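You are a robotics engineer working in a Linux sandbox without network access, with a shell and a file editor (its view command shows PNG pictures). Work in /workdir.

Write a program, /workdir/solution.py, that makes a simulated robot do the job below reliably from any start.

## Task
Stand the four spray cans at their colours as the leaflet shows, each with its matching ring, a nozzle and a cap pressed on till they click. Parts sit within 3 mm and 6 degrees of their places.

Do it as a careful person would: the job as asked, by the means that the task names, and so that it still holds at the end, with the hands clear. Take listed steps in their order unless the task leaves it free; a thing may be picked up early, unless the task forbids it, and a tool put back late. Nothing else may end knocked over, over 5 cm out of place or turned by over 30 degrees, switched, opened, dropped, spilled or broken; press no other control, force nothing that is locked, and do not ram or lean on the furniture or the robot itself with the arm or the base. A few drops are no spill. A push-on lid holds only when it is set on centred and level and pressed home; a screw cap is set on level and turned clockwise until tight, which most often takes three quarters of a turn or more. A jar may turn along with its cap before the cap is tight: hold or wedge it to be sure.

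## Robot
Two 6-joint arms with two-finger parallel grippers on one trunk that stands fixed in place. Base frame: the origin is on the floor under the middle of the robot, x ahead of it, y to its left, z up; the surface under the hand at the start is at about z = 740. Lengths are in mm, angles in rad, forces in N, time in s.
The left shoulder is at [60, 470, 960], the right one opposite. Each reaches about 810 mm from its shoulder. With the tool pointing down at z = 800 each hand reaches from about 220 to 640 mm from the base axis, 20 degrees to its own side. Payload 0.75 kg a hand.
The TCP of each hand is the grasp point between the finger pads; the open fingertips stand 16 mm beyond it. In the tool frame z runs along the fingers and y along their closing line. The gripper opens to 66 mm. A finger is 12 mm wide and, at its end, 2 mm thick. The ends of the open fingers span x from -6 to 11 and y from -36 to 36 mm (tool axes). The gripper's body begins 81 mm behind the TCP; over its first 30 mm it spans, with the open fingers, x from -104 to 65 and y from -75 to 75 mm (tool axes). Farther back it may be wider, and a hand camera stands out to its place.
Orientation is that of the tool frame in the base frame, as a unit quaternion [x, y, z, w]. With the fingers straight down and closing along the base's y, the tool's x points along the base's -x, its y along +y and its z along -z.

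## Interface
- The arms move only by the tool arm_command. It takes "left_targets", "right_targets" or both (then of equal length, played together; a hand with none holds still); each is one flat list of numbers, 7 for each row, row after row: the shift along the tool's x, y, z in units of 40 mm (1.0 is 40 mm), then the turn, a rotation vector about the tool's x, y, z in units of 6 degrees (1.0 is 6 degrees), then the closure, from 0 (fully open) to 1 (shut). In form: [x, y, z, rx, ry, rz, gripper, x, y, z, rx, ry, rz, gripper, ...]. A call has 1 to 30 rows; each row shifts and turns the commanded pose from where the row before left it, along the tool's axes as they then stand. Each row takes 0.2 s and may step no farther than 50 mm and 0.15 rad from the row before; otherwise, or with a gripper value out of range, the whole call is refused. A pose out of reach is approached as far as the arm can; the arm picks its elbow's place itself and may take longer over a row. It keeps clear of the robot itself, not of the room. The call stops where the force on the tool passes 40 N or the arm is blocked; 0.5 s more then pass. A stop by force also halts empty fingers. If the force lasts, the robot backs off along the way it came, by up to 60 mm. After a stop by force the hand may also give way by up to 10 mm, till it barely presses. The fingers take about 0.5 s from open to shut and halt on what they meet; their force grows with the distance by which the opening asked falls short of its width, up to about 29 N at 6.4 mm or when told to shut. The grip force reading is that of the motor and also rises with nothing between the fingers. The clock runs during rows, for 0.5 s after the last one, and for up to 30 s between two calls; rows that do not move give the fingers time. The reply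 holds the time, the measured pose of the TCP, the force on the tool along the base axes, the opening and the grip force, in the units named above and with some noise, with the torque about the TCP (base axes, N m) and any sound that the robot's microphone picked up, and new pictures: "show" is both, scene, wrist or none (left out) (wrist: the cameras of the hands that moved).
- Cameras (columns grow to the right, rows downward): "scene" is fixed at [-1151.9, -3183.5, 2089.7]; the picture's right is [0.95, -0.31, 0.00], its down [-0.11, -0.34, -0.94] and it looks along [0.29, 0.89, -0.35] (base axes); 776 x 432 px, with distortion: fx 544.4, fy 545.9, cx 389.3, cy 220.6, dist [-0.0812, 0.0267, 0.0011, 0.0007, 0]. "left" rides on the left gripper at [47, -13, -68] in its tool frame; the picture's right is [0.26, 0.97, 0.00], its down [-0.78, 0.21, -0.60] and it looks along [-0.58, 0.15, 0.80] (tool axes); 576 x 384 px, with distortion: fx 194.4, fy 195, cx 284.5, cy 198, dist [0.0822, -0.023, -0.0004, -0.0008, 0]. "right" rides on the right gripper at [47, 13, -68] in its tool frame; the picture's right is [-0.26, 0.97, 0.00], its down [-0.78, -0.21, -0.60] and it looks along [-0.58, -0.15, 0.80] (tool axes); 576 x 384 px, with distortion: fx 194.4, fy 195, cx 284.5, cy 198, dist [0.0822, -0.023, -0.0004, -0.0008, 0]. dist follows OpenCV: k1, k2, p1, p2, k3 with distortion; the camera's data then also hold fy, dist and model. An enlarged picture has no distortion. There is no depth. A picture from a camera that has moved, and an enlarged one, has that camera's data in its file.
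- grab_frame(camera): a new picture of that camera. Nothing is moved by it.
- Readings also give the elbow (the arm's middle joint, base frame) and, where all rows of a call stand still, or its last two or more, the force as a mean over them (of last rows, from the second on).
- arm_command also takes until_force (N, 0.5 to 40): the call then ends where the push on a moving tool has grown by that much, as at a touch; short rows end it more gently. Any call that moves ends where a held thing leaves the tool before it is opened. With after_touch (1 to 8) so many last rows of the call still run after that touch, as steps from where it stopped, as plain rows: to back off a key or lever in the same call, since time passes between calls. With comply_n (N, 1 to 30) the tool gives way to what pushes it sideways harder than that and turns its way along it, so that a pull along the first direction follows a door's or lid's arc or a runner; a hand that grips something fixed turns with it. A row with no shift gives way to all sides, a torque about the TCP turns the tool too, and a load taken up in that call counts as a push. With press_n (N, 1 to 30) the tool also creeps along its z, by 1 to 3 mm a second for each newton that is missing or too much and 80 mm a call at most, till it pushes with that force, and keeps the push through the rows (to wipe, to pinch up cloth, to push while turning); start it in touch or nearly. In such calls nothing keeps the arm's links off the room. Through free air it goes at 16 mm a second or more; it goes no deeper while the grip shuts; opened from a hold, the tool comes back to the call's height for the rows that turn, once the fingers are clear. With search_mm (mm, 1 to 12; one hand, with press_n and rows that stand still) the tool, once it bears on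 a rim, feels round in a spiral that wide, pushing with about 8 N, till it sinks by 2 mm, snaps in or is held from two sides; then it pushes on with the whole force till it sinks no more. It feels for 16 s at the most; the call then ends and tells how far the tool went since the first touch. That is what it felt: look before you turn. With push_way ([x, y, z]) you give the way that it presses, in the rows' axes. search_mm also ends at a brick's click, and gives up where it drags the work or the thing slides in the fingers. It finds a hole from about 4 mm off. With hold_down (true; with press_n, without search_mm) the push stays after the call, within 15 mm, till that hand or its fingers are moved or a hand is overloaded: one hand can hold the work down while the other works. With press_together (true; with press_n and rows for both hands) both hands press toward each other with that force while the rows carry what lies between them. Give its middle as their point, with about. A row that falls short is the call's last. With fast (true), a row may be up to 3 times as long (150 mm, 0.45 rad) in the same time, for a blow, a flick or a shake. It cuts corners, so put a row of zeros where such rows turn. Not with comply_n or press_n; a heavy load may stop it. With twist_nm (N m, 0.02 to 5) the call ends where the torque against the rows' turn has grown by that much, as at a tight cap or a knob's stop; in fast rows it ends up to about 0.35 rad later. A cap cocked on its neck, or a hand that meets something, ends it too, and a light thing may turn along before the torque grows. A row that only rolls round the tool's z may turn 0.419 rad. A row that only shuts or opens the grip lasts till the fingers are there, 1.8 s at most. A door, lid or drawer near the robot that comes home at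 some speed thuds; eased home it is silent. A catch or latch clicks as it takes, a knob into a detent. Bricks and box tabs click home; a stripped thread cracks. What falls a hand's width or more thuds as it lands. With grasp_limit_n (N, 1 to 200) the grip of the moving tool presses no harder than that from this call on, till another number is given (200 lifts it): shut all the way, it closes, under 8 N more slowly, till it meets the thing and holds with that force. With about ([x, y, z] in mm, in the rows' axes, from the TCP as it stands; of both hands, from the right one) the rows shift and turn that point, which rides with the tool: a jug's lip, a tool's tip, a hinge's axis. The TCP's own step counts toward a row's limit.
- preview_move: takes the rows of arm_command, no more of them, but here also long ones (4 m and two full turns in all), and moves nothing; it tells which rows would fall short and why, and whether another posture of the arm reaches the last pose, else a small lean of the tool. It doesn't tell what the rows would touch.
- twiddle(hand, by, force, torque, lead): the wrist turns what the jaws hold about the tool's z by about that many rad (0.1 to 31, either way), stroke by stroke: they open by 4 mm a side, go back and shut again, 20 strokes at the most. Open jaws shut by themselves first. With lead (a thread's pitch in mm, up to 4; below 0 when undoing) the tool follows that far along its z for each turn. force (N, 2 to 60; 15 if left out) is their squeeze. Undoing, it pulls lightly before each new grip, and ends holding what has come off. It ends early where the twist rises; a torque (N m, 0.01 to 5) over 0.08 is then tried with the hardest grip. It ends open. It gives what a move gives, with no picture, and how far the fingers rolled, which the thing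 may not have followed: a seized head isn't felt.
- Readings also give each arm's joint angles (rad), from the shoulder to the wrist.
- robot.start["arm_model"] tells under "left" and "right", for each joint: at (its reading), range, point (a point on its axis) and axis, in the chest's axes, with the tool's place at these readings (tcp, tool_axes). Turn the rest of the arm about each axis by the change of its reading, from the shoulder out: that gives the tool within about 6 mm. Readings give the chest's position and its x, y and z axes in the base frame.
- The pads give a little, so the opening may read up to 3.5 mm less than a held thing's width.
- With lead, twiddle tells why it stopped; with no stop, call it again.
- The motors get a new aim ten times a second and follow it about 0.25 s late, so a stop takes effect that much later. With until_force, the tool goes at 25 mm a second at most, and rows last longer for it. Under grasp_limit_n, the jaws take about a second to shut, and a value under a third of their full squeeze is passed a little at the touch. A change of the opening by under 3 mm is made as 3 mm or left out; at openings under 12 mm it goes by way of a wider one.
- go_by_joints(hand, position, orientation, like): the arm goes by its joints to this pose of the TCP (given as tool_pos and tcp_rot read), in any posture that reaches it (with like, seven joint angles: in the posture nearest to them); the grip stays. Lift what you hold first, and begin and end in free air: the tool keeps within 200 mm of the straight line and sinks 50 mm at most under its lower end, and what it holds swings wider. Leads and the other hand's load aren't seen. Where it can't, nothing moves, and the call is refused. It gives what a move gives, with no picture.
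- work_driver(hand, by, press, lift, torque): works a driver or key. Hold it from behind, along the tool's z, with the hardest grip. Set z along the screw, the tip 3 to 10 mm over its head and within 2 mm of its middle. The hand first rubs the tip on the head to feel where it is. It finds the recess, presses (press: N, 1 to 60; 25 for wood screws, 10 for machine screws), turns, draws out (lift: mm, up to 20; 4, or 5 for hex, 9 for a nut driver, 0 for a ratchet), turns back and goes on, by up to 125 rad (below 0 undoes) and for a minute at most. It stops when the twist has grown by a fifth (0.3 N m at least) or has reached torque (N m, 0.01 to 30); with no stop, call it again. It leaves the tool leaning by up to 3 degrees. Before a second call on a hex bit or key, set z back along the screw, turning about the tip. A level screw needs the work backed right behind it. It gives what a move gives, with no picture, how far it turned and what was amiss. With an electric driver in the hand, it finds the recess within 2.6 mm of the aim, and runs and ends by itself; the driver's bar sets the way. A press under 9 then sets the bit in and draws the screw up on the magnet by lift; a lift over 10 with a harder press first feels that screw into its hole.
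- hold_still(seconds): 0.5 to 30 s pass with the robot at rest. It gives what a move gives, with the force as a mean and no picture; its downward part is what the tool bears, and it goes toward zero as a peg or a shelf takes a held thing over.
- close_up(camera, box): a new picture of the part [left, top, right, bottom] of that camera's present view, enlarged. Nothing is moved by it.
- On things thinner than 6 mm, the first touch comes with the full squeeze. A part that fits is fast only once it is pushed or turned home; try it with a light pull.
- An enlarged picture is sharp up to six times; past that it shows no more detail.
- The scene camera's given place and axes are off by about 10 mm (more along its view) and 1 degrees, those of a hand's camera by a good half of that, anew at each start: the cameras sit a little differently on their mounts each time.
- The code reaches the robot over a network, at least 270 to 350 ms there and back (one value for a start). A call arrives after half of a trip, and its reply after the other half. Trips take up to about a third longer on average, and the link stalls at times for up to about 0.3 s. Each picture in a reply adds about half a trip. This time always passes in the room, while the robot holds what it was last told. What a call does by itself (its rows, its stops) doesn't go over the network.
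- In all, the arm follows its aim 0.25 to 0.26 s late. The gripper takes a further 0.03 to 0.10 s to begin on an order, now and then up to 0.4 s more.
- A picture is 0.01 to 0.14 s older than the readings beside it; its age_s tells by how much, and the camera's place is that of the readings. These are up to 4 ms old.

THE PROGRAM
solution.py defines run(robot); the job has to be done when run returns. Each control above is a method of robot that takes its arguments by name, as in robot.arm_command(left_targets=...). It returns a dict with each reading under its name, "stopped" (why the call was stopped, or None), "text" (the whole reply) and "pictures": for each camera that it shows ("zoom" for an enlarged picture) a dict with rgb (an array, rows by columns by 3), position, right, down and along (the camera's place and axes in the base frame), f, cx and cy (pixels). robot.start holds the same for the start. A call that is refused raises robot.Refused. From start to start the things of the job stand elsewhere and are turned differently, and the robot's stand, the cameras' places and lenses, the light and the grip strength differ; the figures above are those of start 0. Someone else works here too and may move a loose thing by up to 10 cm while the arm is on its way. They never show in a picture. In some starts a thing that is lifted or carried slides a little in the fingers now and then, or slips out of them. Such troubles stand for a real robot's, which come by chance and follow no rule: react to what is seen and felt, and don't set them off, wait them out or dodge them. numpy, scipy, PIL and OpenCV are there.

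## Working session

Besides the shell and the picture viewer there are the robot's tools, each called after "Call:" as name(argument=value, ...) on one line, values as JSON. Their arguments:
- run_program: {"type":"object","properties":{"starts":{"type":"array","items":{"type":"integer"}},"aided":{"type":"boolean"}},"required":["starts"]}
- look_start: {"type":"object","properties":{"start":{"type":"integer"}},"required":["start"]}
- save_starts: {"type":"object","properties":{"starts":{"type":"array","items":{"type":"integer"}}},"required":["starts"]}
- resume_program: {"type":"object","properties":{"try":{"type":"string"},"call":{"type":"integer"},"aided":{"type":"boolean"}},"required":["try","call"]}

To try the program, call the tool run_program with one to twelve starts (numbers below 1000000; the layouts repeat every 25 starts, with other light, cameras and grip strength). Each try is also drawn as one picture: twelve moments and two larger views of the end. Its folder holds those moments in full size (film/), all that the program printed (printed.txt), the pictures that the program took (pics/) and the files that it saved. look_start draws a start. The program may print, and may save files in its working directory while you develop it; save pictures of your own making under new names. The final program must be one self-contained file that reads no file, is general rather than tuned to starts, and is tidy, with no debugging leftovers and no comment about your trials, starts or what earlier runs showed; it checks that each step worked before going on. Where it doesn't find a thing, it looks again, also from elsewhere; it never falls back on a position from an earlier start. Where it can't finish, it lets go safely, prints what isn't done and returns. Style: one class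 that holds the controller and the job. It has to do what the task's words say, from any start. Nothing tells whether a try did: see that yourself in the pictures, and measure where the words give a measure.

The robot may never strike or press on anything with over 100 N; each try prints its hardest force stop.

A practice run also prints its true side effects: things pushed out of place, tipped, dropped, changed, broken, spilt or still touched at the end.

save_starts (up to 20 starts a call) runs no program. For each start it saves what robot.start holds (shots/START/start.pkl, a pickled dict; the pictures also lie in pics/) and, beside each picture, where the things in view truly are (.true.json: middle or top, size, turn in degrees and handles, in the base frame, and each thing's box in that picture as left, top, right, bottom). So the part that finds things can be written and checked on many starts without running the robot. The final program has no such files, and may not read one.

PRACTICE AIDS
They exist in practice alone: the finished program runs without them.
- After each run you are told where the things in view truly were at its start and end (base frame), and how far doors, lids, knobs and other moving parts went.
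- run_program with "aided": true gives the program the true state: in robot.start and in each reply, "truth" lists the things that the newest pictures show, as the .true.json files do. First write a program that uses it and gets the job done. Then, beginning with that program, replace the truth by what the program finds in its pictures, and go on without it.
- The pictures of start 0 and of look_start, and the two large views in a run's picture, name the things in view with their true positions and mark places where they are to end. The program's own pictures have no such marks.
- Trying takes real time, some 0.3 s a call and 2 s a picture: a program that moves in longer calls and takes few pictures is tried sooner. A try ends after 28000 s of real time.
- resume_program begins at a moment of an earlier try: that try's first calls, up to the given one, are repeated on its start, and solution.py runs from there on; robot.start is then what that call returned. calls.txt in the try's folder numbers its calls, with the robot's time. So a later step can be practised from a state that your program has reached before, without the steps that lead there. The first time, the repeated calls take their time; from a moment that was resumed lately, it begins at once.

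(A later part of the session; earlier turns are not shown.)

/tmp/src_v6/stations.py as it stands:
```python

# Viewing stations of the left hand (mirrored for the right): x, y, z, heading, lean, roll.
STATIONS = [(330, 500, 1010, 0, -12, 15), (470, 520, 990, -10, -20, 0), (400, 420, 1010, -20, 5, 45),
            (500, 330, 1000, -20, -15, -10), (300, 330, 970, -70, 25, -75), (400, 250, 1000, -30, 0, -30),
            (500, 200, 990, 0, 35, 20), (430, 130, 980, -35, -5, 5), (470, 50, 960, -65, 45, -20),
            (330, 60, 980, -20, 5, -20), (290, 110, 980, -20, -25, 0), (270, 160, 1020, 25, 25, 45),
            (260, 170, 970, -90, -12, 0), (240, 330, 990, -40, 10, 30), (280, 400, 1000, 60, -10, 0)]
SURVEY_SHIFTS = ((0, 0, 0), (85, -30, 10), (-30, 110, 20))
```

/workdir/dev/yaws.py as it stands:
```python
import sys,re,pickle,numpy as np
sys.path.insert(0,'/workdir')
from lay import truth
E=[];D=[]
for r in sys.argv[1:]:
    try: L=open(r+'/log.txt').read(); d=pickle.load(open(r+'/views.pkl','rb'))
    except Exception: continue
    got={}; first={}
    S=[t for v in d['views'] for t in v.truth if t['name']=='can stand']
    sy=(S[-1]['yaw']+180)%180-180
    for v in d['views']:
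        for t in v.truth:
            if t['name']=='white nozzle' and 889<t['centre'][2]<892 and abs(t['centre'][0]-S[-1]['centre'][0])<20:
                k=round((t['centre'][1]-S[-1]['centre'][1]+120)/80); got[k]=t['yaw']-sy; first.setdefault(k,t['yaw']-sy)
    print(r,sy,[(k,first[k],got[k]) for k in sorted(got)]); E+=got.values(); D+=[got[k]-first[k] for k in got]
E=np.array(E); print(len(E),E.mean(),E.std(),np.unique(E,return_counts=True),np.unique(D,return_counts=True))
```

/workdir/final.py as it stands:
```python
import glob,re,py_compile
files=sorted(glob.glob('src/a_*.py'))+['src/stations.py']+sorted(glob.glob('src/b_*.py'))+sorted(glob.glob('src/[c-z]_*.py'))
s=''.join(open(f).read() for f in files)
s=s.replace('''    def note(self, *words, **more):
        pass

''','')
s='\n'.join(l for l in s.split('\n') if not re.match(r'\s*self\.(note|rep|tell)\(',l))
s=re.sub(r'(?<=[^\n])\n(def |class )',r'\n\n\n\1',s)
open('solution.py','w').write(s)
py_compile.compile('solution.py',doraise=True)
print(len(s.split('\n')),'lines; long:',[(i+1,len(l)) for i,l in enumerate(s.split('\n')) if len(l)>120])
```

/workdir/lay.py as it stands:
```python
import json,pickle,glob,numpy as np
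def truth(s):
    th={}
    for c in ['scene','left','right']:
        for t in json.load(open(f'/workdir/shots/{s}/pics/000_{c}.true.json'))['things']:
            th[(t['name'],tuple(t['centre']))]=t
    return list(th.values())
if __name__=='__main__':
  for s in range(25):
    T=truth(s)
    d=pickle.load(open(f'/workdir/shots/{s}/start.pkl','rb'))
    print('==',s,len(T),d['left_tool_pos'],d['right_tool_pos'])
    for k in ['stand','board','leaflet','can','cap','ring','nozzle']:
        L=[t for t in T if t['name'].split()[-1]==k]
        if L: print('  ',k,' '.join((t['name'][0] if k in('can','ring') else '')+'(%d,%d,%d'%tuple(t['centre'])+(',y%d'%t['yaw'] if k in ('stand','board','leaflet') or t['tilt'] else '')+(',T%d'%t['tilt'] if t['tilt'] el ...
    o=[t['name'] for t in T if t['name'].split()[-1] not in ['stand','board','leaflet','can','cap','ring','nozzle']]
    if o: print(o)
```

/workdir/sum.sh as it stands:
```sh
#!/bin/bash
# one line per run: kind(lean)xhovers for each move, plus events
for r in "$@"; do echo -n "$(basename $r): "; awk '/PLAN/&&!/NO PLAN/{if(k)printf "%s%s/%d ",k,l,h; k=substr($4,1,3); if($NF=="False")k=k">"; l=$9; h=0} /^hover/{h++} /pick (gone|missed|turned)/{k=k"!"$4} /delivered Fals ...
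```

Call:
run_program(starts=[77,63,64,65,66,67,71,78], aided=true)

```text
start 77: the program ran to its end; ended at 1666 s after 811 calls; force stops 0; side effects: none; picture: runs/032_start77/film.png
truly, at the start (base frame, mm): can stand middle [523.0, 49.0, 764.0], turned 95.0 degrees; red spray can middle [410.0, 303.0, 813.0], turned -88.0 degrees; yellow spray can middle [499.0, 541.0, 766.0], turned -178.0 degrees; green spray can middle [548.0, 318.0, 813.0], turned 40.0 degrees; blue spray can middle [388.0, 534.0, 766.0], turned 178.0 degrees; red colour ring middle [386.0, 15.0, 754.0], turned -88.0 degrees; white nozzle middle [304.0, 143.0, 755.0], turned -88.0 degrees; black safety cap middle [429.0, -187.0, 763.0], turned -88.0 degrees; yellow colour ring middle [359.0, 225.0, 754.0], turned 131.0 degrees; white nozzle middle [306.0, 83.0, 755.0], turned -88.0 degrees; black safety cap middle [439.0, -342.0, 760.0], turned -127.0 degrees; green colour ring middle [382.0, -127.0, 754.0], turned 14.0 degrees; white nozzle middle [308.0, 23.0, 755.0], turned -88.0 degrees; black safety cap middle [523.0, -206.0, 763.0], turned -16.0 degrees; blue colour ring middle [383.0, 98.0, 754.0], turned -88.0 degrees; white nozzle middle [338.0, -36.0, 755.0], turned 154.0 degrees
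truly, at the end (base frame, mm): can stand middle [523.0, 49.0, 764.0], turned 95.0 degrees; red spray can middle [523.0, -71.0, 823.0], turned -83.0 degrees; yellow spray can middle [516.0, 8.0, 823.0], turned 7.0 degrees; green spray can middle [510.0, 88.0, 823.0], turned 14.0 degrees; blue spray can middle [504.0, 168.0, 823.0], turned -42.0 degrees; red colour ring middle [523.0, -71.0, 870.0], turned -103.0 degrees; white nozzle middle [504.0, 168.0, 890.0], turned 96.0 degrees; black safety cap middle [516.0, 8.0, 890.0], turned -175.0 degrees; yellow colour ring middle [516.0, 8.0, 870.0], turned -146.0 degrees; black safety cap middle [504.0, 168.0, 890.0], turned 31.0 degrees; green colour ring middle [510.0, 88.0, 870.0], turned 18.0 degrees; black safety cap middle [523.0, -71.0, 890.0], turned -23.0 degrees; blue colour ring middle [504.0, 168.0, 870.0], turned -74.0 degrees; black safety cap middle [510.0, 88.0, 890.0], turned -64.0 degrees
All four cans are complete.
stacks {'red': 4, 'yellow': 4, 'green': 4, 'blue': 4} cpu 177

start 63: the program ran to its end; ended at 1359 s after 704 calls; force stops 0; side effects: none; picture: runs/032_start63/film.png
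truly, at the start (base frame, mm): can stand middle [497.0, -96.0, 764.0], turned -90.0 degrees; red spray can middle [381.0, 142.0, 813.0], turned 87.0 degrees; yellow spray can middle [411.0, 340.0, 805.0], turned -156.0 degrees; green spray can middle [553.0, 220.0, 813.0], turned 153.0 degrees; blue spray can middle [418.0, 239.0, 813.0], turned -90.0 degrees; red colour ring middle [392.0, -137.0, 754.0], turned -90.0 degrees; white nozzle middle [315.0, -6.0, 755.0], turned -90.0 degrees; black safety cap middle [361.0, -356.0, 763.0], turned -149.0 degrees; yellow colour ring middle [392.0, 29.0, 754.0], turned -90.0 degrees; white nozzle middle [331.0, -66.0, 755.0], turned 55.0 degrees; black safety cap middle [465.0, -435.0, 763.0], turned 94.0 degrees; green colour ring middle [392.0, -220.0, 754.0], turned -90.0 degrees; white nozzle middle [315.0, -126.0, 755.0], turned -90.0 degrees; black safety cap middle [506.0, -305.0, 763.0], turned -41.0 degrees; blue colour ring middle [392.0, -54.0, 754.0], turned -90.0 degrees; white nozzle middle [315.0, -186.0, 755.0], turned -90.0 degrees
truly, at the end (base frame, mm): can stand middle [497.0, -97.0, 764.0], turned -90.0 degrees; red spray can middle [507.0, 23.0, 823.0], turned 47.0 degrees; yellow spray can middle [506.0, -57.0, 823.0], turned 143.0 degrees; green spray can middle [506.0, -137.0, 823.0], turned 94.0 degrees; blue spray can middle [507.0, -217.0, 823.0], turned -150.0 degrees; red colour ring middle [507.0, 23.0, 870.0], turned -22.0 degrees; black safety cap middle [506.0, -57.0, 890.0], turned 144.0 degrees; yellow colour ring middle [506.0, -57.0, 870.0], turned -110.0 degrees; black safety cap middle [507.0, -217.0, 890.0], turned 113.0 degrees; green colour ring middle [506.0, -137.0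, 870.0], turned -121.0 degrees; black safety cap middle [507.0, 23.0, 890.0], turned -82.0 degrees; blue colour ring middle [507.0, -217.0, 870.0], turned -120.0 degrees; white nozzle middle [507.0, -217.0, 890.0], turned -89.0 degrees; black safety cap middle [506.0, -137.0, 890.0], turned -35.0 degrees
All four cans are complete.
stacks {'red': 4, 'yellow': 4, 'green': 4, 'blue': 4} cpu 115

start 64: the program ran to its end; ended at 1634 s after 795 calls; force stops 0; side effects: none; picture: runs/032_start64/film.png
truly, at the start (base frame, mm): can stand middle [588.0, 57.0, 764.0], turned -89.0 degrees; red spray can middle [473.0, 266.0, 813.0], turned 61.0 degrees; yellow spray can middle [613.0, 410.0, 813.0], turned -4.0 degrees; green spray can middle [570.0, 294.0, 813.0], turned -60.0 degrees; blue spray can middle [477.0, 543.0, 766.0], turned 2.0 degrees; red colour ring middle [483.0, 14.0, 754.0], turned -89.0 degrees; white nozzle middle [404.0, 143.0, 755.0], turned -89.0 degrees; black safety cap middle [477.0, -197.0, 763.0], turned -4.0 degrees; yellow colour ring middle [480.0, 180.0, 754.0], turned -89.0 degrees; white nozzle middle [405.0, 83.0, 755.0], turned -89.0 degrees; black safety cap middle [564.0, -277.0, 763.0], turned 97.0 degrees; green colour ring middle [456.0, -100.0, 754.0], turned -144.0 degrees; white nozzle middle [411.0, 32.0, 755.0], turned 56.0 degrees; black safety cap middle [628.0, -207.0, 763.0], turned -160.0 degrees; blue colour ring middle [482.0, 97.0, 754.0], turned -89.0 degrees; white nozzle middle [408.0, -37.0, 755.0], turned -89.0 degrees
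truly, at the end (base frame, mm): can stand middle [588.0, 57.0, 764.0], turned -89.0 degrees; red spray can middle [595.0, 177.0, 823.0], turned 82.0 degrees; yellow spray can middle [597.0, 96.0, 823.0], turned -65.0 degrees; green spray can middle [598.0, 16.0, 823.0], turned -59.0 degrees; blue spray can middle [599.0, -63.0, 823.0], turned 159.0 degrees; red colour ring middle [595.0, 177.0, 870.0], turned -57.0 degrees; white nozzle middle [595.0, 177.0, 890.0], turned -88.0 degrees; black safety cap middle [599.0, -63.0, 890.0], turned -83.0 degrees; yellow colour ring middle [597.0, 96.0, 870.0], turned -158.0 degrees; black safety cap middle [597.0, 96.0, 890.0], turned 97.0 degrees; green colour ring middle [598.0, 16.0, 870.0], turned -153.0 degrees; black safety cap middle [598.0, 16.0, 890.0], turned -98.0 degrees; blue colour ring middle [599.0, -63.0, 870.0], turned -146.0 degrees; black safety cap middle [595.0, 177.0, 890.0], turned 31.0 degrees
All four cans are complete.
stacks {'red': 4, 'yellow': 4, 'green': 4, 'blue': 4} cpu 159

start 65: the program ran to its end; ended at 1551 s after 800 calls; force stops 0; side effects: none; picture: runs/032_start65/film.png
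truly, at the start (base frame, mm): can stand middle [440.0, 0.0, 764.0], turned -90.0 degrees; red spray can middle [299.0, 243.0, 813.0], turned 93.0 degrees; yellow spray can middle [474.0, 352.0, 813.0], turned -136.0 degrees; green spray can middle [500.0, 272.0, 813.0], turned 75.0 degrees; blue spray can middle [358.0, 367.0, 813.0], turned -78.0 degrees; red colour ring middle [335.0, -41.0, 754.0], turned -90.0 degrees; white nozzle middle [258.0, 90.0, 755.0], turned -90.0 degrees; black safety cap middle [386.0, -262.0, 763.0], turned 12.0 degrees; yellow colour ring middle [335.0, 125.0, 754.0], turned -90.0 degrees; white nozzle middle [258.0, 30.0, 755.0], turned -90.0 degrees; black safety cap middle [398.0, -406.0, 759.0], turned -122.0 degrees; green colour ring middle [299.0, -172.0, 754.0], turned 117.0 degrees; white nozzle middle [258.0, -3.0, 755.0], turned 105.0 degrees; black safety cap middle [502.0, -213.0, 763.0], turned 152.0 degrees; blue colour ring middle [335.0, 42.0, 754.0], turned -90.0 degrees; white nozzle middle [258.0, -90.0, 755.0], turned -90.0 degrees
truly, at the end (base frame, mm): can stand middle [440.0, -1.0, 764.0], turned -90.0 degrees; red spray can middle [451.0, 119.0, 823.0], turned 74.0 degrees; yellow spray can middle [450.0, 39.0, 823.0], turned -137.0 degrees; green spray can middle [450.0, -41.0, 823.0], turned 55.0 degrees; blue spray can middle [450.0, -120.0, 823.0], turned -118.0 degrees; red colour ring middle [451.0, 119.0, 870.0], turned -70.0 degrees; black safety cap middle [450.0, -41.0, 890.0], turned 82.0 degrees; yellow colour ring middle [450.0, 39.0, 870.0], turned -92.0 degrees; black safety cap middle [450.0, -120.0, 890.0], turned 7.0 degrees; green colour ring middle [450.0, -41.0, 870.0], turned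 66.0 degrees; black safety cap middle [450.0, 39.0, 890.0], turned 122.0 degrees; blue colour ring middle [450.0, -120.0, 870.0], turned -110.0 degrees; black safety cap middle [451.0, 119.0, 890.0], turned -68.0 degrees
All four cans are complete.
stacks {'red': 4, 'yellow': 4, 'green': 4, 'blue': 4} cpu 148

start 66: the program ran to its end; ended at 1789 s after 899 calls; force stops 0; side effects: none; picture: runs/032_start66/film.png
truly, at the start (base frame, mm): can stand middle [489.0, -5.0, 764.0], turned -90.0 degrees; red spray can middle [417.0, 240.0, 813.0], turned -90.0 degrees; yellow spray can middle [474.0, 481.0, 766.0], turned -176.0 degrees; green spray can middle [485.0, 236.0, 813.0], turned 6.0 degrees; blue spray can middle [373.0, 480.0, 766.0], turned -176.0 degrees; red colour ring middle [384.0, -46.0, 754.0], turned -90.0 degrees; white nozzle middle [307.0, 84.0, 755.0], turned -90.0 degrees; black safety cap middle [359.0, -299.0, 763.0], turned -16.0 degrees; yellow colour ring middle [325.0, 186.0, 754.0], turned -140.0 degrees; white nozzle middle [310.0, 48.0, 755.0], turned -93.0 degrees; black safety cap middle [451.0, -322.0, 763.0], turned -114.0 degrees; green colour ring middle [371.0, -169.0, 754.0], turned -161.0 degrees; white nozzle middle [307.0, -36.0, 755.0], turned -90.0 degrees; black safety cap middle [483.0, -231.0, 763.0], turned 140.0 degrees; blue colour ring middle [375.0, 70.0, 754.0], turned -54.0 degrees; white nozzle middle [308.0, -96.0, 755.0], turned -90.0 degrees
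truly, at the end (base frame, mm): can stand middle [489.0, -5.0, 764.0], turned -90.0 degrees; red spray can middle [499.0, 115.0, 823.0], turned -108.0 degrees; yellow spray can middle [499.0, 35.0, 823.0], turned 63.0 degrees; green spray can middle [500.0, -44.0, 823.0], turned -14.0 degrees; blue spray can middle [500.0, -125.0, 823.0], turned 60.0 degrees; red colour ring middle [499.0, 115.0, 870.0], turned -69.0 degrees; black safety cap middle [499.0, 115.0, 890.0], turned 36.0 degrees; yellow colour ring middle [499.0, 35.0, 870.0], turned -95.0 degrees; black safety cap middle [500.0, -44.0, 890.0], turned -34.0 degrees; green colour ring middle [500.0, -44.0, 870.0], turned -127.0 degrees; black safety cap middle [499.0, 35.0, 890.0], turned -160.0 degrees; blue colour ring middle [500.0, -125.0, 870.0], turned -70.0 degrees; black safety cap middle [500.0, -125.0, 890.0], turned -66.0 degrees
All four cans are complete.
stacks {'red': 4, 'yellow': 4, 'green': 4, 'blue': 4} cpu 245

start 67: the program ran to its end; ended at 1440 s after 724 calls; force stops 0; side effects: none; picture: runs/032_start67/film.png
truly, at the start (base frame, mm): can stand middle [540.0, -50.0, 764.0], turned -90.0 degrees; red spray can middle [513.0, 186.0, 813.0], turned 69.0 degrees; yellow spray can middle [578.0, 387.0, 805.0], turned -73.0 degrees; green spray can middle [611.0, 222.0, 813.0], turned -35.0 degrees; blue spray can middle [389.0, 453.0, 766.0], turned -1.0 degrees; red colour ring middle [435.0, -91.0, 754.0], turned -90.0 degrees; white nozzle middle [358.0, 40.0, 755.0], turned -90.0 degrees; black safety cap middle [407.0, -274.0, 763.0], turned 90.0 degrees; yellow colour ring middle [442.0, 107.0, 754.0], turned 101.0 degrees; white nozzle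 middle [385.0, -24.0, 755.0], turned 47.0 degrees; black safety cap middle [484.0, -381.0, 763.0], turned 95.0 degrees; green colour ring middle [435.0, -174.0, 754.0], turned -90.0 degrees; white nozzle middle [358.0, -62.0, 755.0], turned -120.0 degrees; black safety cap middle [532.0, -274.0, 763.0], turned -17.0 degrees; blue colour ring middle [435.0, -8.0, 754.0], turned -90.0 degrees; white nozzle middle [379.0, -138.0, 755.0], turned -1.0 degrees
truly, at the end (base frame, mm): can stand middle [540.0, -50.0, 764.0], turned -90.0 degrees; red spray can middle [550.0, 70.0, 823.0], turned 39.0 degrees; yellow spray can middle [550.0, -11.0, 823.0], turned -43.0 degrees; green spray can middle [550.0, -91.0, 823.0], turned -55.0 degrees; blue spray can middle [550.0, -170.0, 823.0], turned -77.0 degrees; red colour ring middle [550.0, 70.0, 870.0], turned -70.0 degrees; black safety cap middle [550.0, 70.0, 890.0], turned 99.0 degrees; yellow colour ring middle [550.0, -11.0, 870.0], turned -177.0 degrees; black safety cap middle [550.0, -91.0, 890.0], turned 175.0 degrees; green colour ring middle [550.0, -91.0, 870.0], turned -129.0 degrees; white nozzle middle [550.0, -170.0, 890.0], turned -89.0 degrees; black safety cap middle [550.0, -11.0, 890.0], turned -88.0 degrees; blue colour ring middle [550.0, -170.0, 870.0], turned -110.0 degrees; black safety cap middle [550.0, -170.0, 890.0], turned -152.0 degrees
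All four cans are complete.
stacks {'red': 4, 'yellow': 4, 'green': 4, 'blue': 4} cpu 130

start 71: the program ran to its end; ended at 1469 s after 737 calls; force stops 0; side effects: none; picture: runs/032_start71/film.png
truly, at the start (base frame, mm): can stand middle [440.0, -50.0, 764.0], turned -90.0 degrees; red spray can middle [370.0, 195.0, 813.0], turned -90.0 degrees; yellow spray can middle [468.0, 442.0, 766.0], turned -8.0 degrees; green spray can middle [526.0, 211.0, 813.0], turned -133.0 degrees; blue spray can middle [360.0, 335.0, 813.0], turned 58.0 degrees; red colour ring middle [347.0, -73.0, 754.0], turned 1.0 degrees; black safety cap middle [300.0, -314.0, 763.0], turned -114.0 degrees; yellow colour ring middle [293.0, 152.0, 754.0], turned -48.0 degrees; white nozzle middle [258.0, -20.0, 755.0], turned -90.0 degrees; black safety cap middle [370.0, -375.0, 763.0], turned -90.0 degrees; green colour ring middle [311.0, -216.0, 754.0], turned -161.0 degrees; white nozzle middle [258.0, -80.0, 755.0], turned -90.0 degrees; black safety cap middle [490.0, -265.0, 763.0], turned -163.0 degrees; blue colour ring middle [335.0, -8.0, 754.0], turned -90.0 degrees; white nozzle middle [258.0, -140.0, 755.0], turned -90.0 degrees; black safety cap middle [458.0, -402.0, 763.0], turned -90.0 degrees
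truly, at the end (base frame, mm): can stand middle [440.0, -50.0, 764.0], turned -90.0 degrees; red spray can middle [449.0, 70.0, 823.0], turned -98.0 degrees; yellow spray can middle [450.0, -10.0, 823.0], turned -73.0 degrees; green spray can middle [450.0, -91.0, 823.0], turned -163.0 degrees; blue spray can middle [449.0, -170.0, 823.0], turned -1.0 degrees; red colour ring middle [449.0, 70.0, 870.0], turned 13.0 degrees; white nozzle middle [449.0, 70.0, 890.0], turned -90.0 degrees; black safety cap middle [449.0, 70.0, 890.0], turned -141.0 degrees; yellow colour ring middle [450.0, -10.0, 870.0], turned 13.0 degrees; black safety cap middle [450.0, -91.0, 890.0], turned -8.0 degrees; green colour ring middle [450.0, -91.0, 870.0], turned -123.0 degrees; black safety cap middle [450.0, -10.0, 890.0], turned -173.0 degrees; blue colour ring middle [449.0, -170.0, 870.0], turned -108.0 degrees; white nozzle middle [449.0, -170.0, 890.0], turned -91.0 degrees; black safety cap middle [449.0, -170.0, 890.0], turned -59.0 degrees
All four cans are complete.
stacks {'red': 4, 'yellow': 4, 'green': 4, 'blue': 4} cpu 115

start 78: the program ran to its end; ended at 1546 s after 770 calls; force stops 0; side effects: none; picture: runs/032_start78/film.png
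truly, at the start (base frame, mm): can stand middle [587.0, -47.0, 764.0], turned -89.0 degrees; red spray can middle [445.0, 204.0, 813.0], turned -112.0 degrees; yellow spray can middle [584.0, 432.0, 766.0], turned -176.0 degrees; green spray can middle [659.0, 194.0, 813.0], turned 167.0 degrees; blue spray can middle [480.0, 324.0, 813.0], turned -43.0 degrees; red colour ring middle [482.0, -90.0, 754.0], turned -89.0 degrees; white nozzle middle [413.0, 39.0, 755.0], turned 78.0 degrees; black safety cap middle [493.0, -296.0, 763.0], turned 56.0 degrees; yellow colour ring middle [451.0, 115.0, 754.0], turned -111.0 degrees; white nozzle middle [429.0, -43.0, 755.0], turned -94.0 degrees; black safety cap middle [528.0, -429.0, 763.0], turned -25.0 degrees; green colour ring middle [496.0, -208.0, 754.0], turned -94.0 degrees; white nozzle middle [405.0, -79.0, 755.0], turned -89.0 degrees; black safety cap middle [679.0, -308.0, 763.0], turned -140.0 degrees; blue colour ring middle [481.0, -7.0, 754.0], turned -89.0 degrees; white nozzle middle [406.0, -139.0, 755.0], turned -89.0 degrees
truly, at the end (base frame, mm): can stand middle [587.0, -47.0, 764.0], turned -89.0 degrees; red spray can middle [596.0, 73.0, 823.0], turned 168.0 degrees; yellow spray can middle [597.0, -7.0, 823.0], turned 3.0 degrees; green spray can middle [597.0, -87.0, 823.0], turned 169.0 degrees; blue spray can middle [599.0, -167.0, 823.0], turned -92.0 degrees; red colour ring middle [596.0, 73.0, 870.0], turned -79.0 degrees; black safety cap middle [597.0, -7.0, 890.0], turned 77.0 degrees; yellow colour ring middle [597.0, -7.0, 870.0], turned -122.0 degrees; black safety cap middle [599.0, -167.0, 890.0], turned 45.0 degrees; green colour ring middle [597.0, -87.0, 870.0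], turned -33.0 degrees; black safety cap middle [596.0, 73.0, 890.0], turned -101.0 degrees; blue colour ring middle [599.0, -167.0, 870.0], turned -108.0 degrees; white nozzle middle [599.0, -167.0, 890.0], turned -89.0 degrees; black safety cap middle [597.0, -87.0, 890.0], turned 131.0 degrees
All four cans are complete.
stacks {'red': 4, 'yellow': 4, 'green': 4, 'blue': 4} cpu 208
```

```bash
cd /workdir; ./sum.sh runs/032_*; python3 dev/yaws.py runs/032_*; python3 final.py; cp solution.py /tmp/solution_final_a.py; tail -32 solution.py
```

```text
032_start63: can32/1 can>5/0 can32/1 can>15/0 can25/1 can>5/0 can25/1 rin44/1 rin25/1 rin15/1 rin5/1 noz32/1 noz32/1 noz15/1 noz5/1 cap44/1 cap32/1 cap15/1 cap5/1
032_start64: can50/1 can>56/0 can44/1 can38/2 can32/1 rin!gone44/0 rin44/1 rin50/1 rin38/1 rin32/1 noz>15/0 noz50/1 noz50/1 noz44/1 noz32/1 cap50/1 cap44/1 cap>5/0 cap44/1 cap>5/0 cap32/1
032_start65: can25/1 can25/1 can5/3 can>5/0 can38/1 rin15/1 rin15/1 rin15/1 rin15/1 noz>15/0 noz25/1 noz>!gone5/0 noz>!turned5/0 noz32/1 noz>5/0 noz5/1 noz>5/0 noz5/1 cap38/1 cap25/1 cap50/1 cap5/1
032_start66: can50/1 can>5/0 can!STOP!FAIL44/0 can>132/0 can56/1 can15/1 can>50/0 can15/1 rin25/1 rin!gone25/0 rin25/1 rin25/1 rin25/1 noz25/1 noz25/1 noz15/1 noz15/1 cap44/1 cap32/1 cap>5/0 cap15/1 cap15/1
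032_start67: can50/1 can32/1 can>25/0 can38/1 can>50/0 can38/1 rin44/1 rin38/1 rin32/1 rin25/1 noz>5/0 noz44/1 noz32/1 noz32/1 noz15/1 cap44/1 cap>5/0 cap38/1 cap32/1 cap25/1
032_start71: can50/1 can15/1 can>5/0 can25/1 can>5/0 can25/1 rin25/1 rin25/1 rin15/1 rin5/1 noz>5/0 noz25/1 noz>5/0 noz15/1 noz5/1 noz5/1 cap25/1 cap44/1 cap15/1 cap5/1
032_start77: can50/1 can>32/0 can25/1 can25/1 can50/1 rin38/1 rin25/1 rin38/1 rin5/1 noz44/1 noz!gone25/0 noz>5/0 noz32/1 noz25/1 noz5/1 cap44/1 cap25/1 cap50/1 cap>5/0 cap15/1
032_start78: can62/1 can44/1 can>44/0 can38/1 can>5/0 can38/1 rin44/1 rin44/1 rin38/1 rin32/1 noz50/1 noz>5/0 noz44/1 noz44/1 noz32/1 cap50/1 cap>32/0 cap44/3 cap44/1 cap32/1
runs/032_start63 -90.0 [(0, 1.0, 1.0), (1, 1.0, 1.0), (2, 0.0, 0.0), (3, -1.0, -1.0)]
runs/032_start64 -89.0 [(0, 1.0, 1.0), (1, -1.0, -1.0), (2, 0.0, 0.0), (3, 1.0, 1.0)]
runs/032_start65 -90.0 [(0, 0.0, 0.0), (1, -1.0, -1.0), (2, 0.0, 0.0), (3, -1.0, -1.0)]
runs/032_start66 -90.0 [(0, 1.0, 1.0), (1, 1.0, 1.0), (2, -1.0, -1.0), (3, 0.0, 0.0)]
runs/032_start67 -90.0 [(0, 1.0, 1.0), (1, 1.0, 1.0), (2, 2.0, 2.0), (3, -1.0, -1.0)]
runs/032_start71 -90.0 [(0, -1.0, -1.0), (1, -1.0, -1.0), (2, 2.0, 2.0), (3, -1.0, 0.0)]
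runs/032_start77 -85.0 [(0, 179.0, 179.0), (1, 181.0, 181.0), (2, 180.0, 180.0), (3, 180.0, 180.0)]
runs/032_start78 -89.0 [(0, 0.0, 0.0), (1, 0.0, 0.0), (2, 1.0, 1.0), (3, -2.0, -2.0)]
32 22.59375 59.5020269481427 (array([ -2.,  -1.,   0.,   1.,   2., 179., 180., 181.]), array([1, 8, 8, 9, 2, 1, 2, 1])) (array([0., 1.]), array([31,  1]))
1471 lines; long: []
        order = sorted(COLOURS, key=lambda colour: abs(self.sockets[colour].base[1]))
        for step, kind in 2 * list(enumerate(HANDLING)):
            for again in (False, True):
                waiting = [colour for colour in order if len(self.stack(colour)) == step]
                if waiting and again:
                    self.take_stock()
                for colour in waiting:
                    for _ in range(8):
                        if len(self.stack(colour)) != step or not self.advance(kind, colour):
                            break

    def finish(self):
        """Set down anything still held, take the hands clear and tell what is left undone."""
        with suppress(self.robot.Refused):
            for hand in HANDS:
                if self.held[hand]:
                    self.set_down(hand)
            self.take_turn(None)
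        lacking = [f"{kind} at {colour}" for colour in COLOURS for kind in list(HANDLING)[len(self.stack(colour)):]]
        print("Not done: " + ", ".join(lacking) if lacking else "All four cans are complete.")


def run(robot):
    job = SprayCanJob(robot)
    try:
        job.take_stock()
        if job.sockets:
            job.assemble()
    except robot.Refused as refusal:
        print("The robot refused a command:", refusal)
    finally:
        job.finish()
```

Call:
run_program(starts=[68,69,70,72,73,74,75,76], aided=false)

```text
start 68: the program ran to its end; ended at 1598 s after 839 calls; force stops 0; side effects: none; picture: runs/033_start68/film.png
truly, at the start (base frame, mm): can stand middle [490.0, -50.0, 764.0], turned -90.0 degrees; red spray can middle [383.0, 186.0, 813.0], turned -89.0 degrees; yellow spray can middle [509.0, 337.0, 813.0], turned -157.0 degrees; green spray can middle [537.0, 195.0, 813.0], turned 114.0 degrees; blue spray can middle [420.0, 311.0, 813.0], turned -124.0 degrees; red colour ring middle [357.0, -88.0, 754.0], turned -96.0 degrees; white nozzle middle [308.0, 40.0, 755.0], turned -90.0 degrees; black safety cap middle [402.0, -272.0, 763.0], turned -124.0 degrees; yellow colour ring middle [385.0, 75.0, 754.0], turned -90.0 degrees; white nozzle middle [336.0, -29.0, 755.0], turned 153.0 degrees; black safety cap middle [433.0, -407.0, 763.0], turned 47.0 degrees; green colour ring middle [385.0, -174.0, 754.0], turned -90.0 degrees; white nozzle middle [308.0, -80.0, 755.0], turned -90.0 degrees; black safety cap middle [528.0, -321.0, 763.0], turned 8.0 degrees; blue colour ring middle [385.0, -8.0, 754.0], turned -90.0 degrees; white nozzle middle [324.0, -141.0, 755.0], turned -19.0 degrees
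truly, at the end (base frame, mm): can stand middle [490.0, -50.0, 764.0], turned -90.0 degrees; red spray can middle [500.0, 70.0, 823.0], turned -120.0 degrees; yellow spray can middle [500.0, -10.0, 823.0], turned -125.0 degrees; green spray can middle [500.0, -90.0, 823.0], turned 50.0 degrees; blue spray can middle [501.0, -170.0, 823.0], turned -171.0 degrees; red colour ring middle [500.0, 70.0, 870.0], turned -83.0 degrees; black safety cap middle [500.0, -10.0, 890.0], turned 152.0 degrees; yellow colour ring middle [500.0, -10.0, 870.0], turned -88.0 degrees; black safety cap middle [501.0, -170.0, 890.0], turned 69.0 degrees; green colour ring middle [500.0, -90.0, 870.0], turned -92.0 degrees; black safety cap middle [500.0, 70.0, 890.0], turned 24.0 degrees; blue colour ring middle [501.0, -170.0, 870.0], turned -102.0 degrees; black safety cap middle [500.0, -90.0, 890.0], turned -98.0 degrees
All four cans are complete.

start 69: the program ran to its end; ended at 1515 s after 785 calls; force stops 0; side effects: none; picture: runs/033_start69/film.png
truly, at the start (base frame, mm): can stand middle [490.0, 50.0, 764.0], turned -90.0 degrees; red spray can middle [420.0, 295.0, 813.0], turned -90.0 degrees; yellow spray can middle [525.0, 409.0, 813.0], turned -67.0 degrees; green spray can middle [538.0, 294.0, 813.0], turned -116.0 degrees; blue spray can middle [443.0, 419.0, 813.0], turned -69.0 degrees; red colour ring middle [385.0, 9.0, 754.0], turned -90.0 degrees; white nozzle middle [308.0, 140.0, 755.0], turned -90.0 degrees; black safety cap middle [365.0, -175.0, 763.0], turned 34.0 degrees; yellow colour ring middle [334.0, 270.0, 754.0], turned 56.0 degrees; white nozzle middle [303.0, 58.0, 755.0], turned -44.0 degrees; black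 safety cap middle [420.0, -275.0, 763.0], turned -90.0 degrees; green colour ring middle [385.0, -74.0, 754.0], turned -90.0 degrees; white nozzle middle [308.0, 20.0, 755.0], turned -90.0 degrees; black safety cap middle [460.0, -199.0, 763.0], turned 138.0 degrees; blue colour ring middle [367.0, 110.0, 754.0], turned 64.0 degrees; white nozzle middle [308.0, -40.0, 755.0], turned -90.0 degrees
truly, at the end (base frame, mm): can stand middle [490.0, 50.0, 764.0], turned -90.0 degrees; red spray can middle [500.0, 169.0, 823.0], turned -111.0 degrees; yellow spray can middle [501.0, 90.0, 823.0], turned -76.0 degrees; green spray can middle [500.0, 9.0, 823.0], turned 162.0 degrees; blue spray can middle [499.0, -70.0, 823.0], turned -140.0 degrees; red colour ring middle [500.0, 169.0, 870.0], turned -61.0 degrees; black safety cap middle [499.0, -70.0, 890.0], turned 74.0 degrees; yellow colour ring middle [501.0, 90.0, 870.0], turned -1.0 degrees; white nozzle middle [500.0, 169.0, 890.0], turned -91.0 degrees; black safety cap middle [500.0, 169.0, 890.0], turned -30.0 degrees; green colour ring middle [500.0, 9.0, 870.0], turned -80.0 degrees; black safety cap middle [500.0, 9.0, 890.0], turned -132.0 degrees; blue colour ring middle [499.0, -70.0, 870.0], turned 44.0 degrees; black safety cap middle [501.0, 90.0, 890.0], turned 155.0 degrees
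All four cans are complete.

start 70: the program ran to its end; ended at 1413 s after 736 calls; force stops 0; side effects: none; picture: runs/033_start70/film.png
truly, at the start (base frame, mm): can stand middle [493.0, -6.0, 764.0], turned -90.0 degrees; red spray can middle [334.0, 244.0, 813.0], turned 112.0 degrees; yellow spray can middle [439.0, 481.0, 766.0], turned -2.0 degrees; green spray can middle [524.0, 239.0, 813.0], turned -90.0 degrees; blue spray can middle [332.0, 477.0, 766.0], turned 0.0 degrees; red colour ring middle [387.0, -46.0, 754.0], turned -90.0 degrees; white nozzle middle [311.0, 86.0, 755.0], turned -90.0 degrees; black safety cap middle [374.0, -257.0, 763.0], turned 67.0 degrees; yellow colour ring middle [370.0, 149.0, 754.0], turned 139.0 degrees; white nozzle middle [311.0, 26.0, 755.0], turned -90.0 degrees; black safety cap middle [435.0, -360.0, 763.0], turned 53.0 degrees; green colour ring middle [380.0, -165.0, 754.0], turned 136.0 degrees; white nozzle middle [310.0, -34.0, 755.0], turned -90.0 degrees; black safety cap middle [513.0, -214.0, 763.0], turned -66.0 degrees; blue colour ring middle [388.0, 37.0, 754.0], turned -90.0 degrees; white nozzle middle [310.0, -94.0, 755.0], turned -90.0 degrees
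truly, at the end (base frame, mm): can stand middle [493.0, -6.0, 764.0], turned -90.0 degrees; red spray can middle [503.0, 113.0, 823.0], turned 102.0 degrees; yellow spray can middle [503.0, 34.0, 823.0], turned -27.0 degrees; green spray can middle [503.0, -47.0, 823.0], turned -121.0 degrees; blue spray can middle [502.0, -127.0, 823.0], turned -119.0 degrees; red colour ring middle [503.0, 113.0, 870.0], turned -70.0 degrees; black safety cap middle [503.0, -47.0, 890.0], turned 146.0 degrees; yellow colour ring middle [503.0, 34.0, 870.0], turned -161.0 degrees; black safety cap middle [502.0, -127.0, 890.0], turned 113.0 degrees; green colour ring middle [503.0, -47.0, 870.0], turned 175.0 degrees; black safety cap middle [503.0, 34.0, 890.0], turned -126.0 degrees; blue colour ring middle [502.0, -127.0, 870.0], turned -110.0 degrees; white nozzle middle [502.0, -127.0, 890.0], turned -89.0 degrees; black safety cap middle [503.0, 113.0, 890.0], turned -175.0 degrees
All four cans are complete.

start 72: the program ran to its end; ended at 1515 s after 754 calls; force stops 0; side effects: none; picture: runs/033_start72/film.png
truly, at the start (base frame, mm): can stand middle [497.0, 57.0, 764.0], turned -90.0 degrees; red spray can middle [428.0, 302.0, 813.0], turned -90.0 degrees; yellow spray can middle [524.0, 547.0, 766.0], turned 175.0 degrees; green spray can middle [528.0, 302.0, 813.0], turned -90.0 degrees; blue spray can middle [431.0, 420.0, 813.0], turned 135.0 degrees; red colour ring middle [392.0, 17.0, 754.0], turned -90.0 degrees; white nozzle middle [315.0, 148.0, 755.0], turned -90.0 degrees; black safety cap middle [355.0, -171.0, 763.0], turned -159.0 degrees; yellow colour ring middle [372.0, 211.0, 754.0], turned 162.0 degrees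; white nozzle middle [331.0, 91.0, 755.0], turned 39.0 degrees; black safety cap middle [460.0, -414.0, 755.0], turned -178.0 degrees; green colour ring middle [385.0, -92.0, 754.0], turned -116.0 degrees; white nozzle middle [321.0, 1.0, 755.0], turned -86.0 degrees; black safety cap middle [543.0, -154.0, 763.0], turned 125.0 degrees; blue colour ring middle [392.0, 100.0, 754.0], turned -90.0 degrees; white nozzle middle [315.0, -32.0, 755.0], turned -90.0 degrees
truly, at the end (base frame, mm): can stand middle [497.0, 57.0, 764.0], turned -90.0 degrees; red spray can middle [508.0, 176.0, 823.0], turned -115.0 degrees; yellow spray can middle [507.0, 97.0, 823.0], turned 16.0 degrees; green spray can middle [506.0, 16.0, 823.0], turned -59.0 degrees; blue spray can middle [506.0, -64.0, 823.0], turned 127.0 degrees; red colour ring middle [508.0, 176.0, 870.0], turned -75.0 degrees; black safety cap middle [506.0, -64.0, 890.0], turned 149.0 degrees; yellow colour ring middle [507.0, 97.0, 870.0], turned 117.0 degrees; black safety cap middle [508.0, 176.0, 890.0], turned -103.0 degrees; green colour ring middle [506.0, 16.0, 870.0], turned -105.0 degrees; black safety cap middle [506.0, 16.0, 890.0], turned 116.0 degrees; blue colour ring middle [506.0, -64.0, 870.0], turned -110.0 degrees; black safety cap middle [507.0, 97.0, 890.0], turned -21.0 degrees
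All four cans are complete.

start 73: the program ran to its end; ended at 1370 s after 692 calls; force stops 0; side effects: none; picture: runs/033_start73/film.png
truly, at the start (base frame, mm): can stand middle [488.0, -42.0, 764.0], turned -89.0 degrees; red spray can middle [438.0, 198.0, 813.0], turned -61.0 degrees; yellow spray can middle [376.0, 383.0, 805.0], turned 74.0 degrees; green spray can middle [547.0, 214.0, 813.0], turned 106.0 degrees; blue spray can middle [334.0, 235.0, 813.0], turned -62.0 degrees; red colour ring middle [383.0, -84.0, 754.0], turned -89.0 degrees; white nozzle middle [305.0, 46.0, 755.0], turned -89.0 degrees; black safety cap middle [329.0, -271.0, 763.0], turned 119.0 degrees; yellow colour ring middle [353.0, 126.0, 754.0], turned -49.0 degrees; white nozzle middle [305.0, -14.0, 755.0], turned -89.0 degrees; black safety cap middle [434.0, -356.0, 763.0], turned -89.0 degrees; green colour ring middle [384.0, -167.0, 754.0], turned -89.0 degrees; white nozzle middle [306.0, -74.0, 755.0], turned -89.0 degrees; black safety cap middle [472.0, -268.0, 763.0], turned -80.0 degrees; blue colour ring middle [382.0, -1.0, 754.0], turned -89.0 degrees; white nozzle middle [307.0, -134.0, 755.0], turned -89.0 degrees
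truly, at the end (base frame, mm): can stand middle [488.0, -42.0, 764.0], turned -89.0 degrees; red spray can middle [497.0, 77.0, 823.0], turned -41.0 degrees; yellow spray can middle [498.0, -3.0, 823.0], turned 124.0 degrees; green spray can middle [498.0, -82.0, 823.0], turned 67.0 degrees; blue spray can middle [499.0, -162.0, 823.0], turned -93.0 degrees; red colour ring middle [497.0, 77.0, 870.0], turned -69.0 degrees; white nozzle middle [497.0, 77.0, 890.0], turned -91.0 degrees; black safety cap middle [497.0, 77.0, 890.0], turned 110.0 degrees; yellow colour ring middle [498.0, -3.0, 870.0], turned -51.0 degrees; white nozzle middle [498.0, -3.0, 890.0], turned -88.0 degrees; black safety cap middle [498.0, -82.0, 890.0], turned -17.0 degrees; green colour ring middle [498.0, -82.0, 870.0], turned -49.0 degrees; white nozzle middle [498.0, -82.0, 890.0], turned -90.0 degrees; black safety cap middle [498.0, -3.0, 890.0], turned -141.0 degrees; blue colour ring middle [499.0, -162.0, 870.0], turned -119.0 degrees; white nozzle middle [499.0, -162.0, 890.0], turned -89.0 degrees
All four cans are complete.

start 74: the program ran to its end; ended at 1386 s after 710 calls; force stops 0; side effects: none; picture: runs/033_start74/film.png
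truly, at the start (base frame, mm): can stand middle [490.0, 100.0, 764.0], turned -90.0 degrees; red spray can middle [366.0, 299.0, 813.0], turned -56.0 degrees; yellow spray can middle [461.0, 465.0, 813.0], turned -63.0 degrees; green spray can middle [546.0, 349.0, 813.0], turned 95.0 degrees; blue spray can middle [345.0, 392.0, 813.0], turned 58.0 degrees; red colour ring middle [364.0, 40.0, 754.0], turned -114.0 degrees; white nozzle middle [308.0, 190.0, 755.0], turned -90.0 degrees; black safety cap middle [386.0, -145.0, 763.0], turned 24.0 degrees; yellow colour ring middle [385.0, 225.0, 754.0], turned -90.0 degrees; white nozzle middle [308.0, 130.0, 755.0], turned -90.0 degrees; black safety cap middle [437.0, -320.0, 755.0], turned -98.0 degrees; green colour ring middle [339.0, -54.0, 754.0], turned 157.0 degrees; white nozzle middle [308.0, 70.0, 755.0], turned -90.0 degrees; black safety cap middle [560.0, -119.0, 763.0], turned 0.0 degrees; blue colour ring middle [385.0, 142.0, 754.0], turned -90.0 degrees; white nozzle middle [308.0, 10.0, 755.0], turned -90.0 degrees
truly, at the end (base frame, mm): can stand middle [491.0, 99.0, 764.0], turned -90.0 degrees; red spray can middle [501.0, 219.0, 823.0], turned -85.0 degrees; yellow spray can middle [501.0, 139.0, 823.0], turned -112.0 degrees; green spray can middle [501.0, 59.0, 823.0], turned 65.0 degrees; blue spray can middle [500.0, -21.0, 823.0], turned 109.0 degrees; red colour ring middle [501.0, 219.0, 870.0], turned -93.0 degrees; black safety cap middle [501.0, 59.0, 890.0], turned 76.0 degrees; yellow colour ring middle [501.0, 139.0, 870.0], turned -58.0 degrees; white nozzle middle [501.0, 139.0, 890.0], turned -90.0 degrees; black safety cap middle [501.0, 219.0, 890.0], turned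 -76.0 degrees; green colour ring middle [501.0, 59.0, 870.0], turned 178.0 degrees; white nozzle middle [501.0, 59.0, 890.0], turned -91.0 degrees; black safety cap middle [500.0, -21.0, 890.0], turned -19.0 degrees; blue colour ring middle [500.0, -21.0, 870.0], turned -169.0 degrees; white nozzle middle [500.0, -21.0, 890.0], turned -85.0 degrees; black safety cap middle [501.0, 139.0, 890.0], turned 156.0 degrees
All four cans are complete.

start 75: the program ran to its end; ended at 1354 s after 691 calls; force stops 0; side effects: none; picture: runs/033_start75/film.png
truly, at the start (base frame, mm): can stand middle [550.0, -52.0, 764.0], turned -89.0 degrees; red spray can middle [425.0, 151.0, 813.0], turned 81.0 degrees; yellow spray can middle [531.0, 386.0, 805.0], turned 2.0 degrees; green spray can middle [559.0, 176.0, 813.0], turned 90.0 degrees; blue spray can middle [445.0, 259.0, 813.0], turned -10.0 degrees; red colour ring middle [445.0, -95.0, 754.0], turned -89.0 degrees; white nozzle middle [393.0, 15.0, 755.0], turned -21.0 degrees; black safety cap middle [503.0, -277.0, 763.0], turned 88.0 degrees; yellow colour ring middle [443.0, 71.0, 754.0], turned -89.0 degrees; white nozzle middle [367.0, -25.0, 755.0], turned -89.0 degrees; black safety cap middle [503.0, -465.0, 755.0], turned 21.0 degrees; green colour ring middle [434.0, -181.0, 754.0], turned 12.0 degrees; white nozzle middle [368.0, -85.0, 755.0], turned -89.0 degrees; black safety cap middle [636.0, -305.0, 763.0], turned -48.0 degrees; blue colour ring middle [461.0, -10.0, 754.0], turned 95.0 degrees; white nozzle middle [369.0, -145.0, 755.0], turned -89.0 degrees
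truly, at the end (base frame, mm): can stand middle [549.0, -52.0, 764.0], turned -89.0 degrees; red spray can middle [558.0, 67.0, 823.0], turned 42.0 degrees; yellow spray can middle [559.0, -13.0, 823.0], turned -3.0 degrees; green spray can middle [560.0, -92.0, 823.0], turned 50.0 degrees; blue spray can middle [561.0, -173.0, 823.0], turned -49.0 degrees; red colour ring middle [558.0, 67.0, 870.0], turned -68.0 degrees; black safety cap middle [559.0, -13.0, 890.0], turned 39.0 degrees; yellow colour ring middle [559.0, -13.0, 870.0], turned -78.0 degrees; black safety cap middle [561.0, -173.0, 890.0], turned 122.0 degrees; green colour ring middle [560.0, -92.0, 870.0], turned -32.0 degrees; black safety cap middle [558.0, 67.0, 890.0], turned 34.0 degrees; blue colour ring middle [561.0, -173.0, 870.0], turned 77.0 degrees; white nozzle middle [561.0, -173.0, 890.0], turned -89.0 degrees; black safety cap middle [560.0, -92.0, 890.0], turned 9.0 degrees
All four cans are complete.

start 76: the program ran to its end; ended at 1364 s after 711 calls; force stops 0; side effects: none; picture: runs/033_start76/film.png
truly, at the start (base frame, mm): can stand middle [490.0, 50.0, 764.0], turned -90.0 degrees; red spray can middle [462.0, 301.0, 813.0], turned 25.0 degrees; yellow spray can middle [535.0, 403.0, 813.0], turned -58.0 degrees; green spray can middle [552.0, 315.0, 813.0], turned -179.0 degrees; blue spray can middle [378.0, 363.0, 813.0], turned -72.0 degrees; red colour ring middle [385.0, 9.0, 754.0], turned -90.0 degrees; white nozzle middle [308.0, 140.0, 755.0], turned -90.0 degrees; black safety cap middle [400.0, -223.0, 763.0], turned 42.0 degrees; yellow colour ring middle [341.0, 250.0, 754.0], turned -39.0 degrees; white nozzle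 middle [326.0, 105.0, 755.0], turned -50.0 degrees; black safety cap middle [419.0, -308.0, 763.0], turned -5.0 degrees; green colour ring middle [370.0, -73.0, 754.0], turned -134.0 degrees; white nozzle middle [308.0, 20.0, 755.0], turned -90.0 degrees; black safety cap middle [503.0, -214.0, 763.0], turned 100.0 degrees; blue colour ring middle [385.0, 92.0, 754.0], turned -90.0 degrees; white nozzle middle [308.0, -40.0, 755.0], turned -90.0 degrees
truly, at the end (base frame, mm): can stand middle [490.0, 50.0, 764.0], turned -90.0 degrees; red spray can middle [499.0, 170.0, 823.0], turned -5.0 degrees; yellow spray can middle [500.0, 89.0, 823.0], turned -89.0 degrees; green spray can middle [499.0, 10.0, 823.0], turned 91.0 degrees; blue spray can middle [501.0, -69.0, 823.0], turned -92.0 degrees; red colour ring middle [499.0, 170.0, 870.0], turned -71.0 degrees; white nozzle middle [499.0, 170.0, 890.0], turned -90.0 degrees; black safety cap middle [501.0, -69.0, 890.0], turned -2.0 degrees; yellow colour ring middle [500.0, 89.0, 870.0], turned 9.0 degrees; black safety cap middle [499.0, 170.0, 890.0], turned 75.0 degrees; green colour ring middle [499.0, 10.0, 870.0], turned -154.0 degrees; black safety cap middle [499.0, 10.0, 890.0], turned 61.0 degrees; blue colour ring middle [501.0, -69.0, 870.0], turned -98.0 degrees; black safety cap middle [500.0, 89.0, 890.0], turned -115.0 degrees
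All four cans are complete.
```

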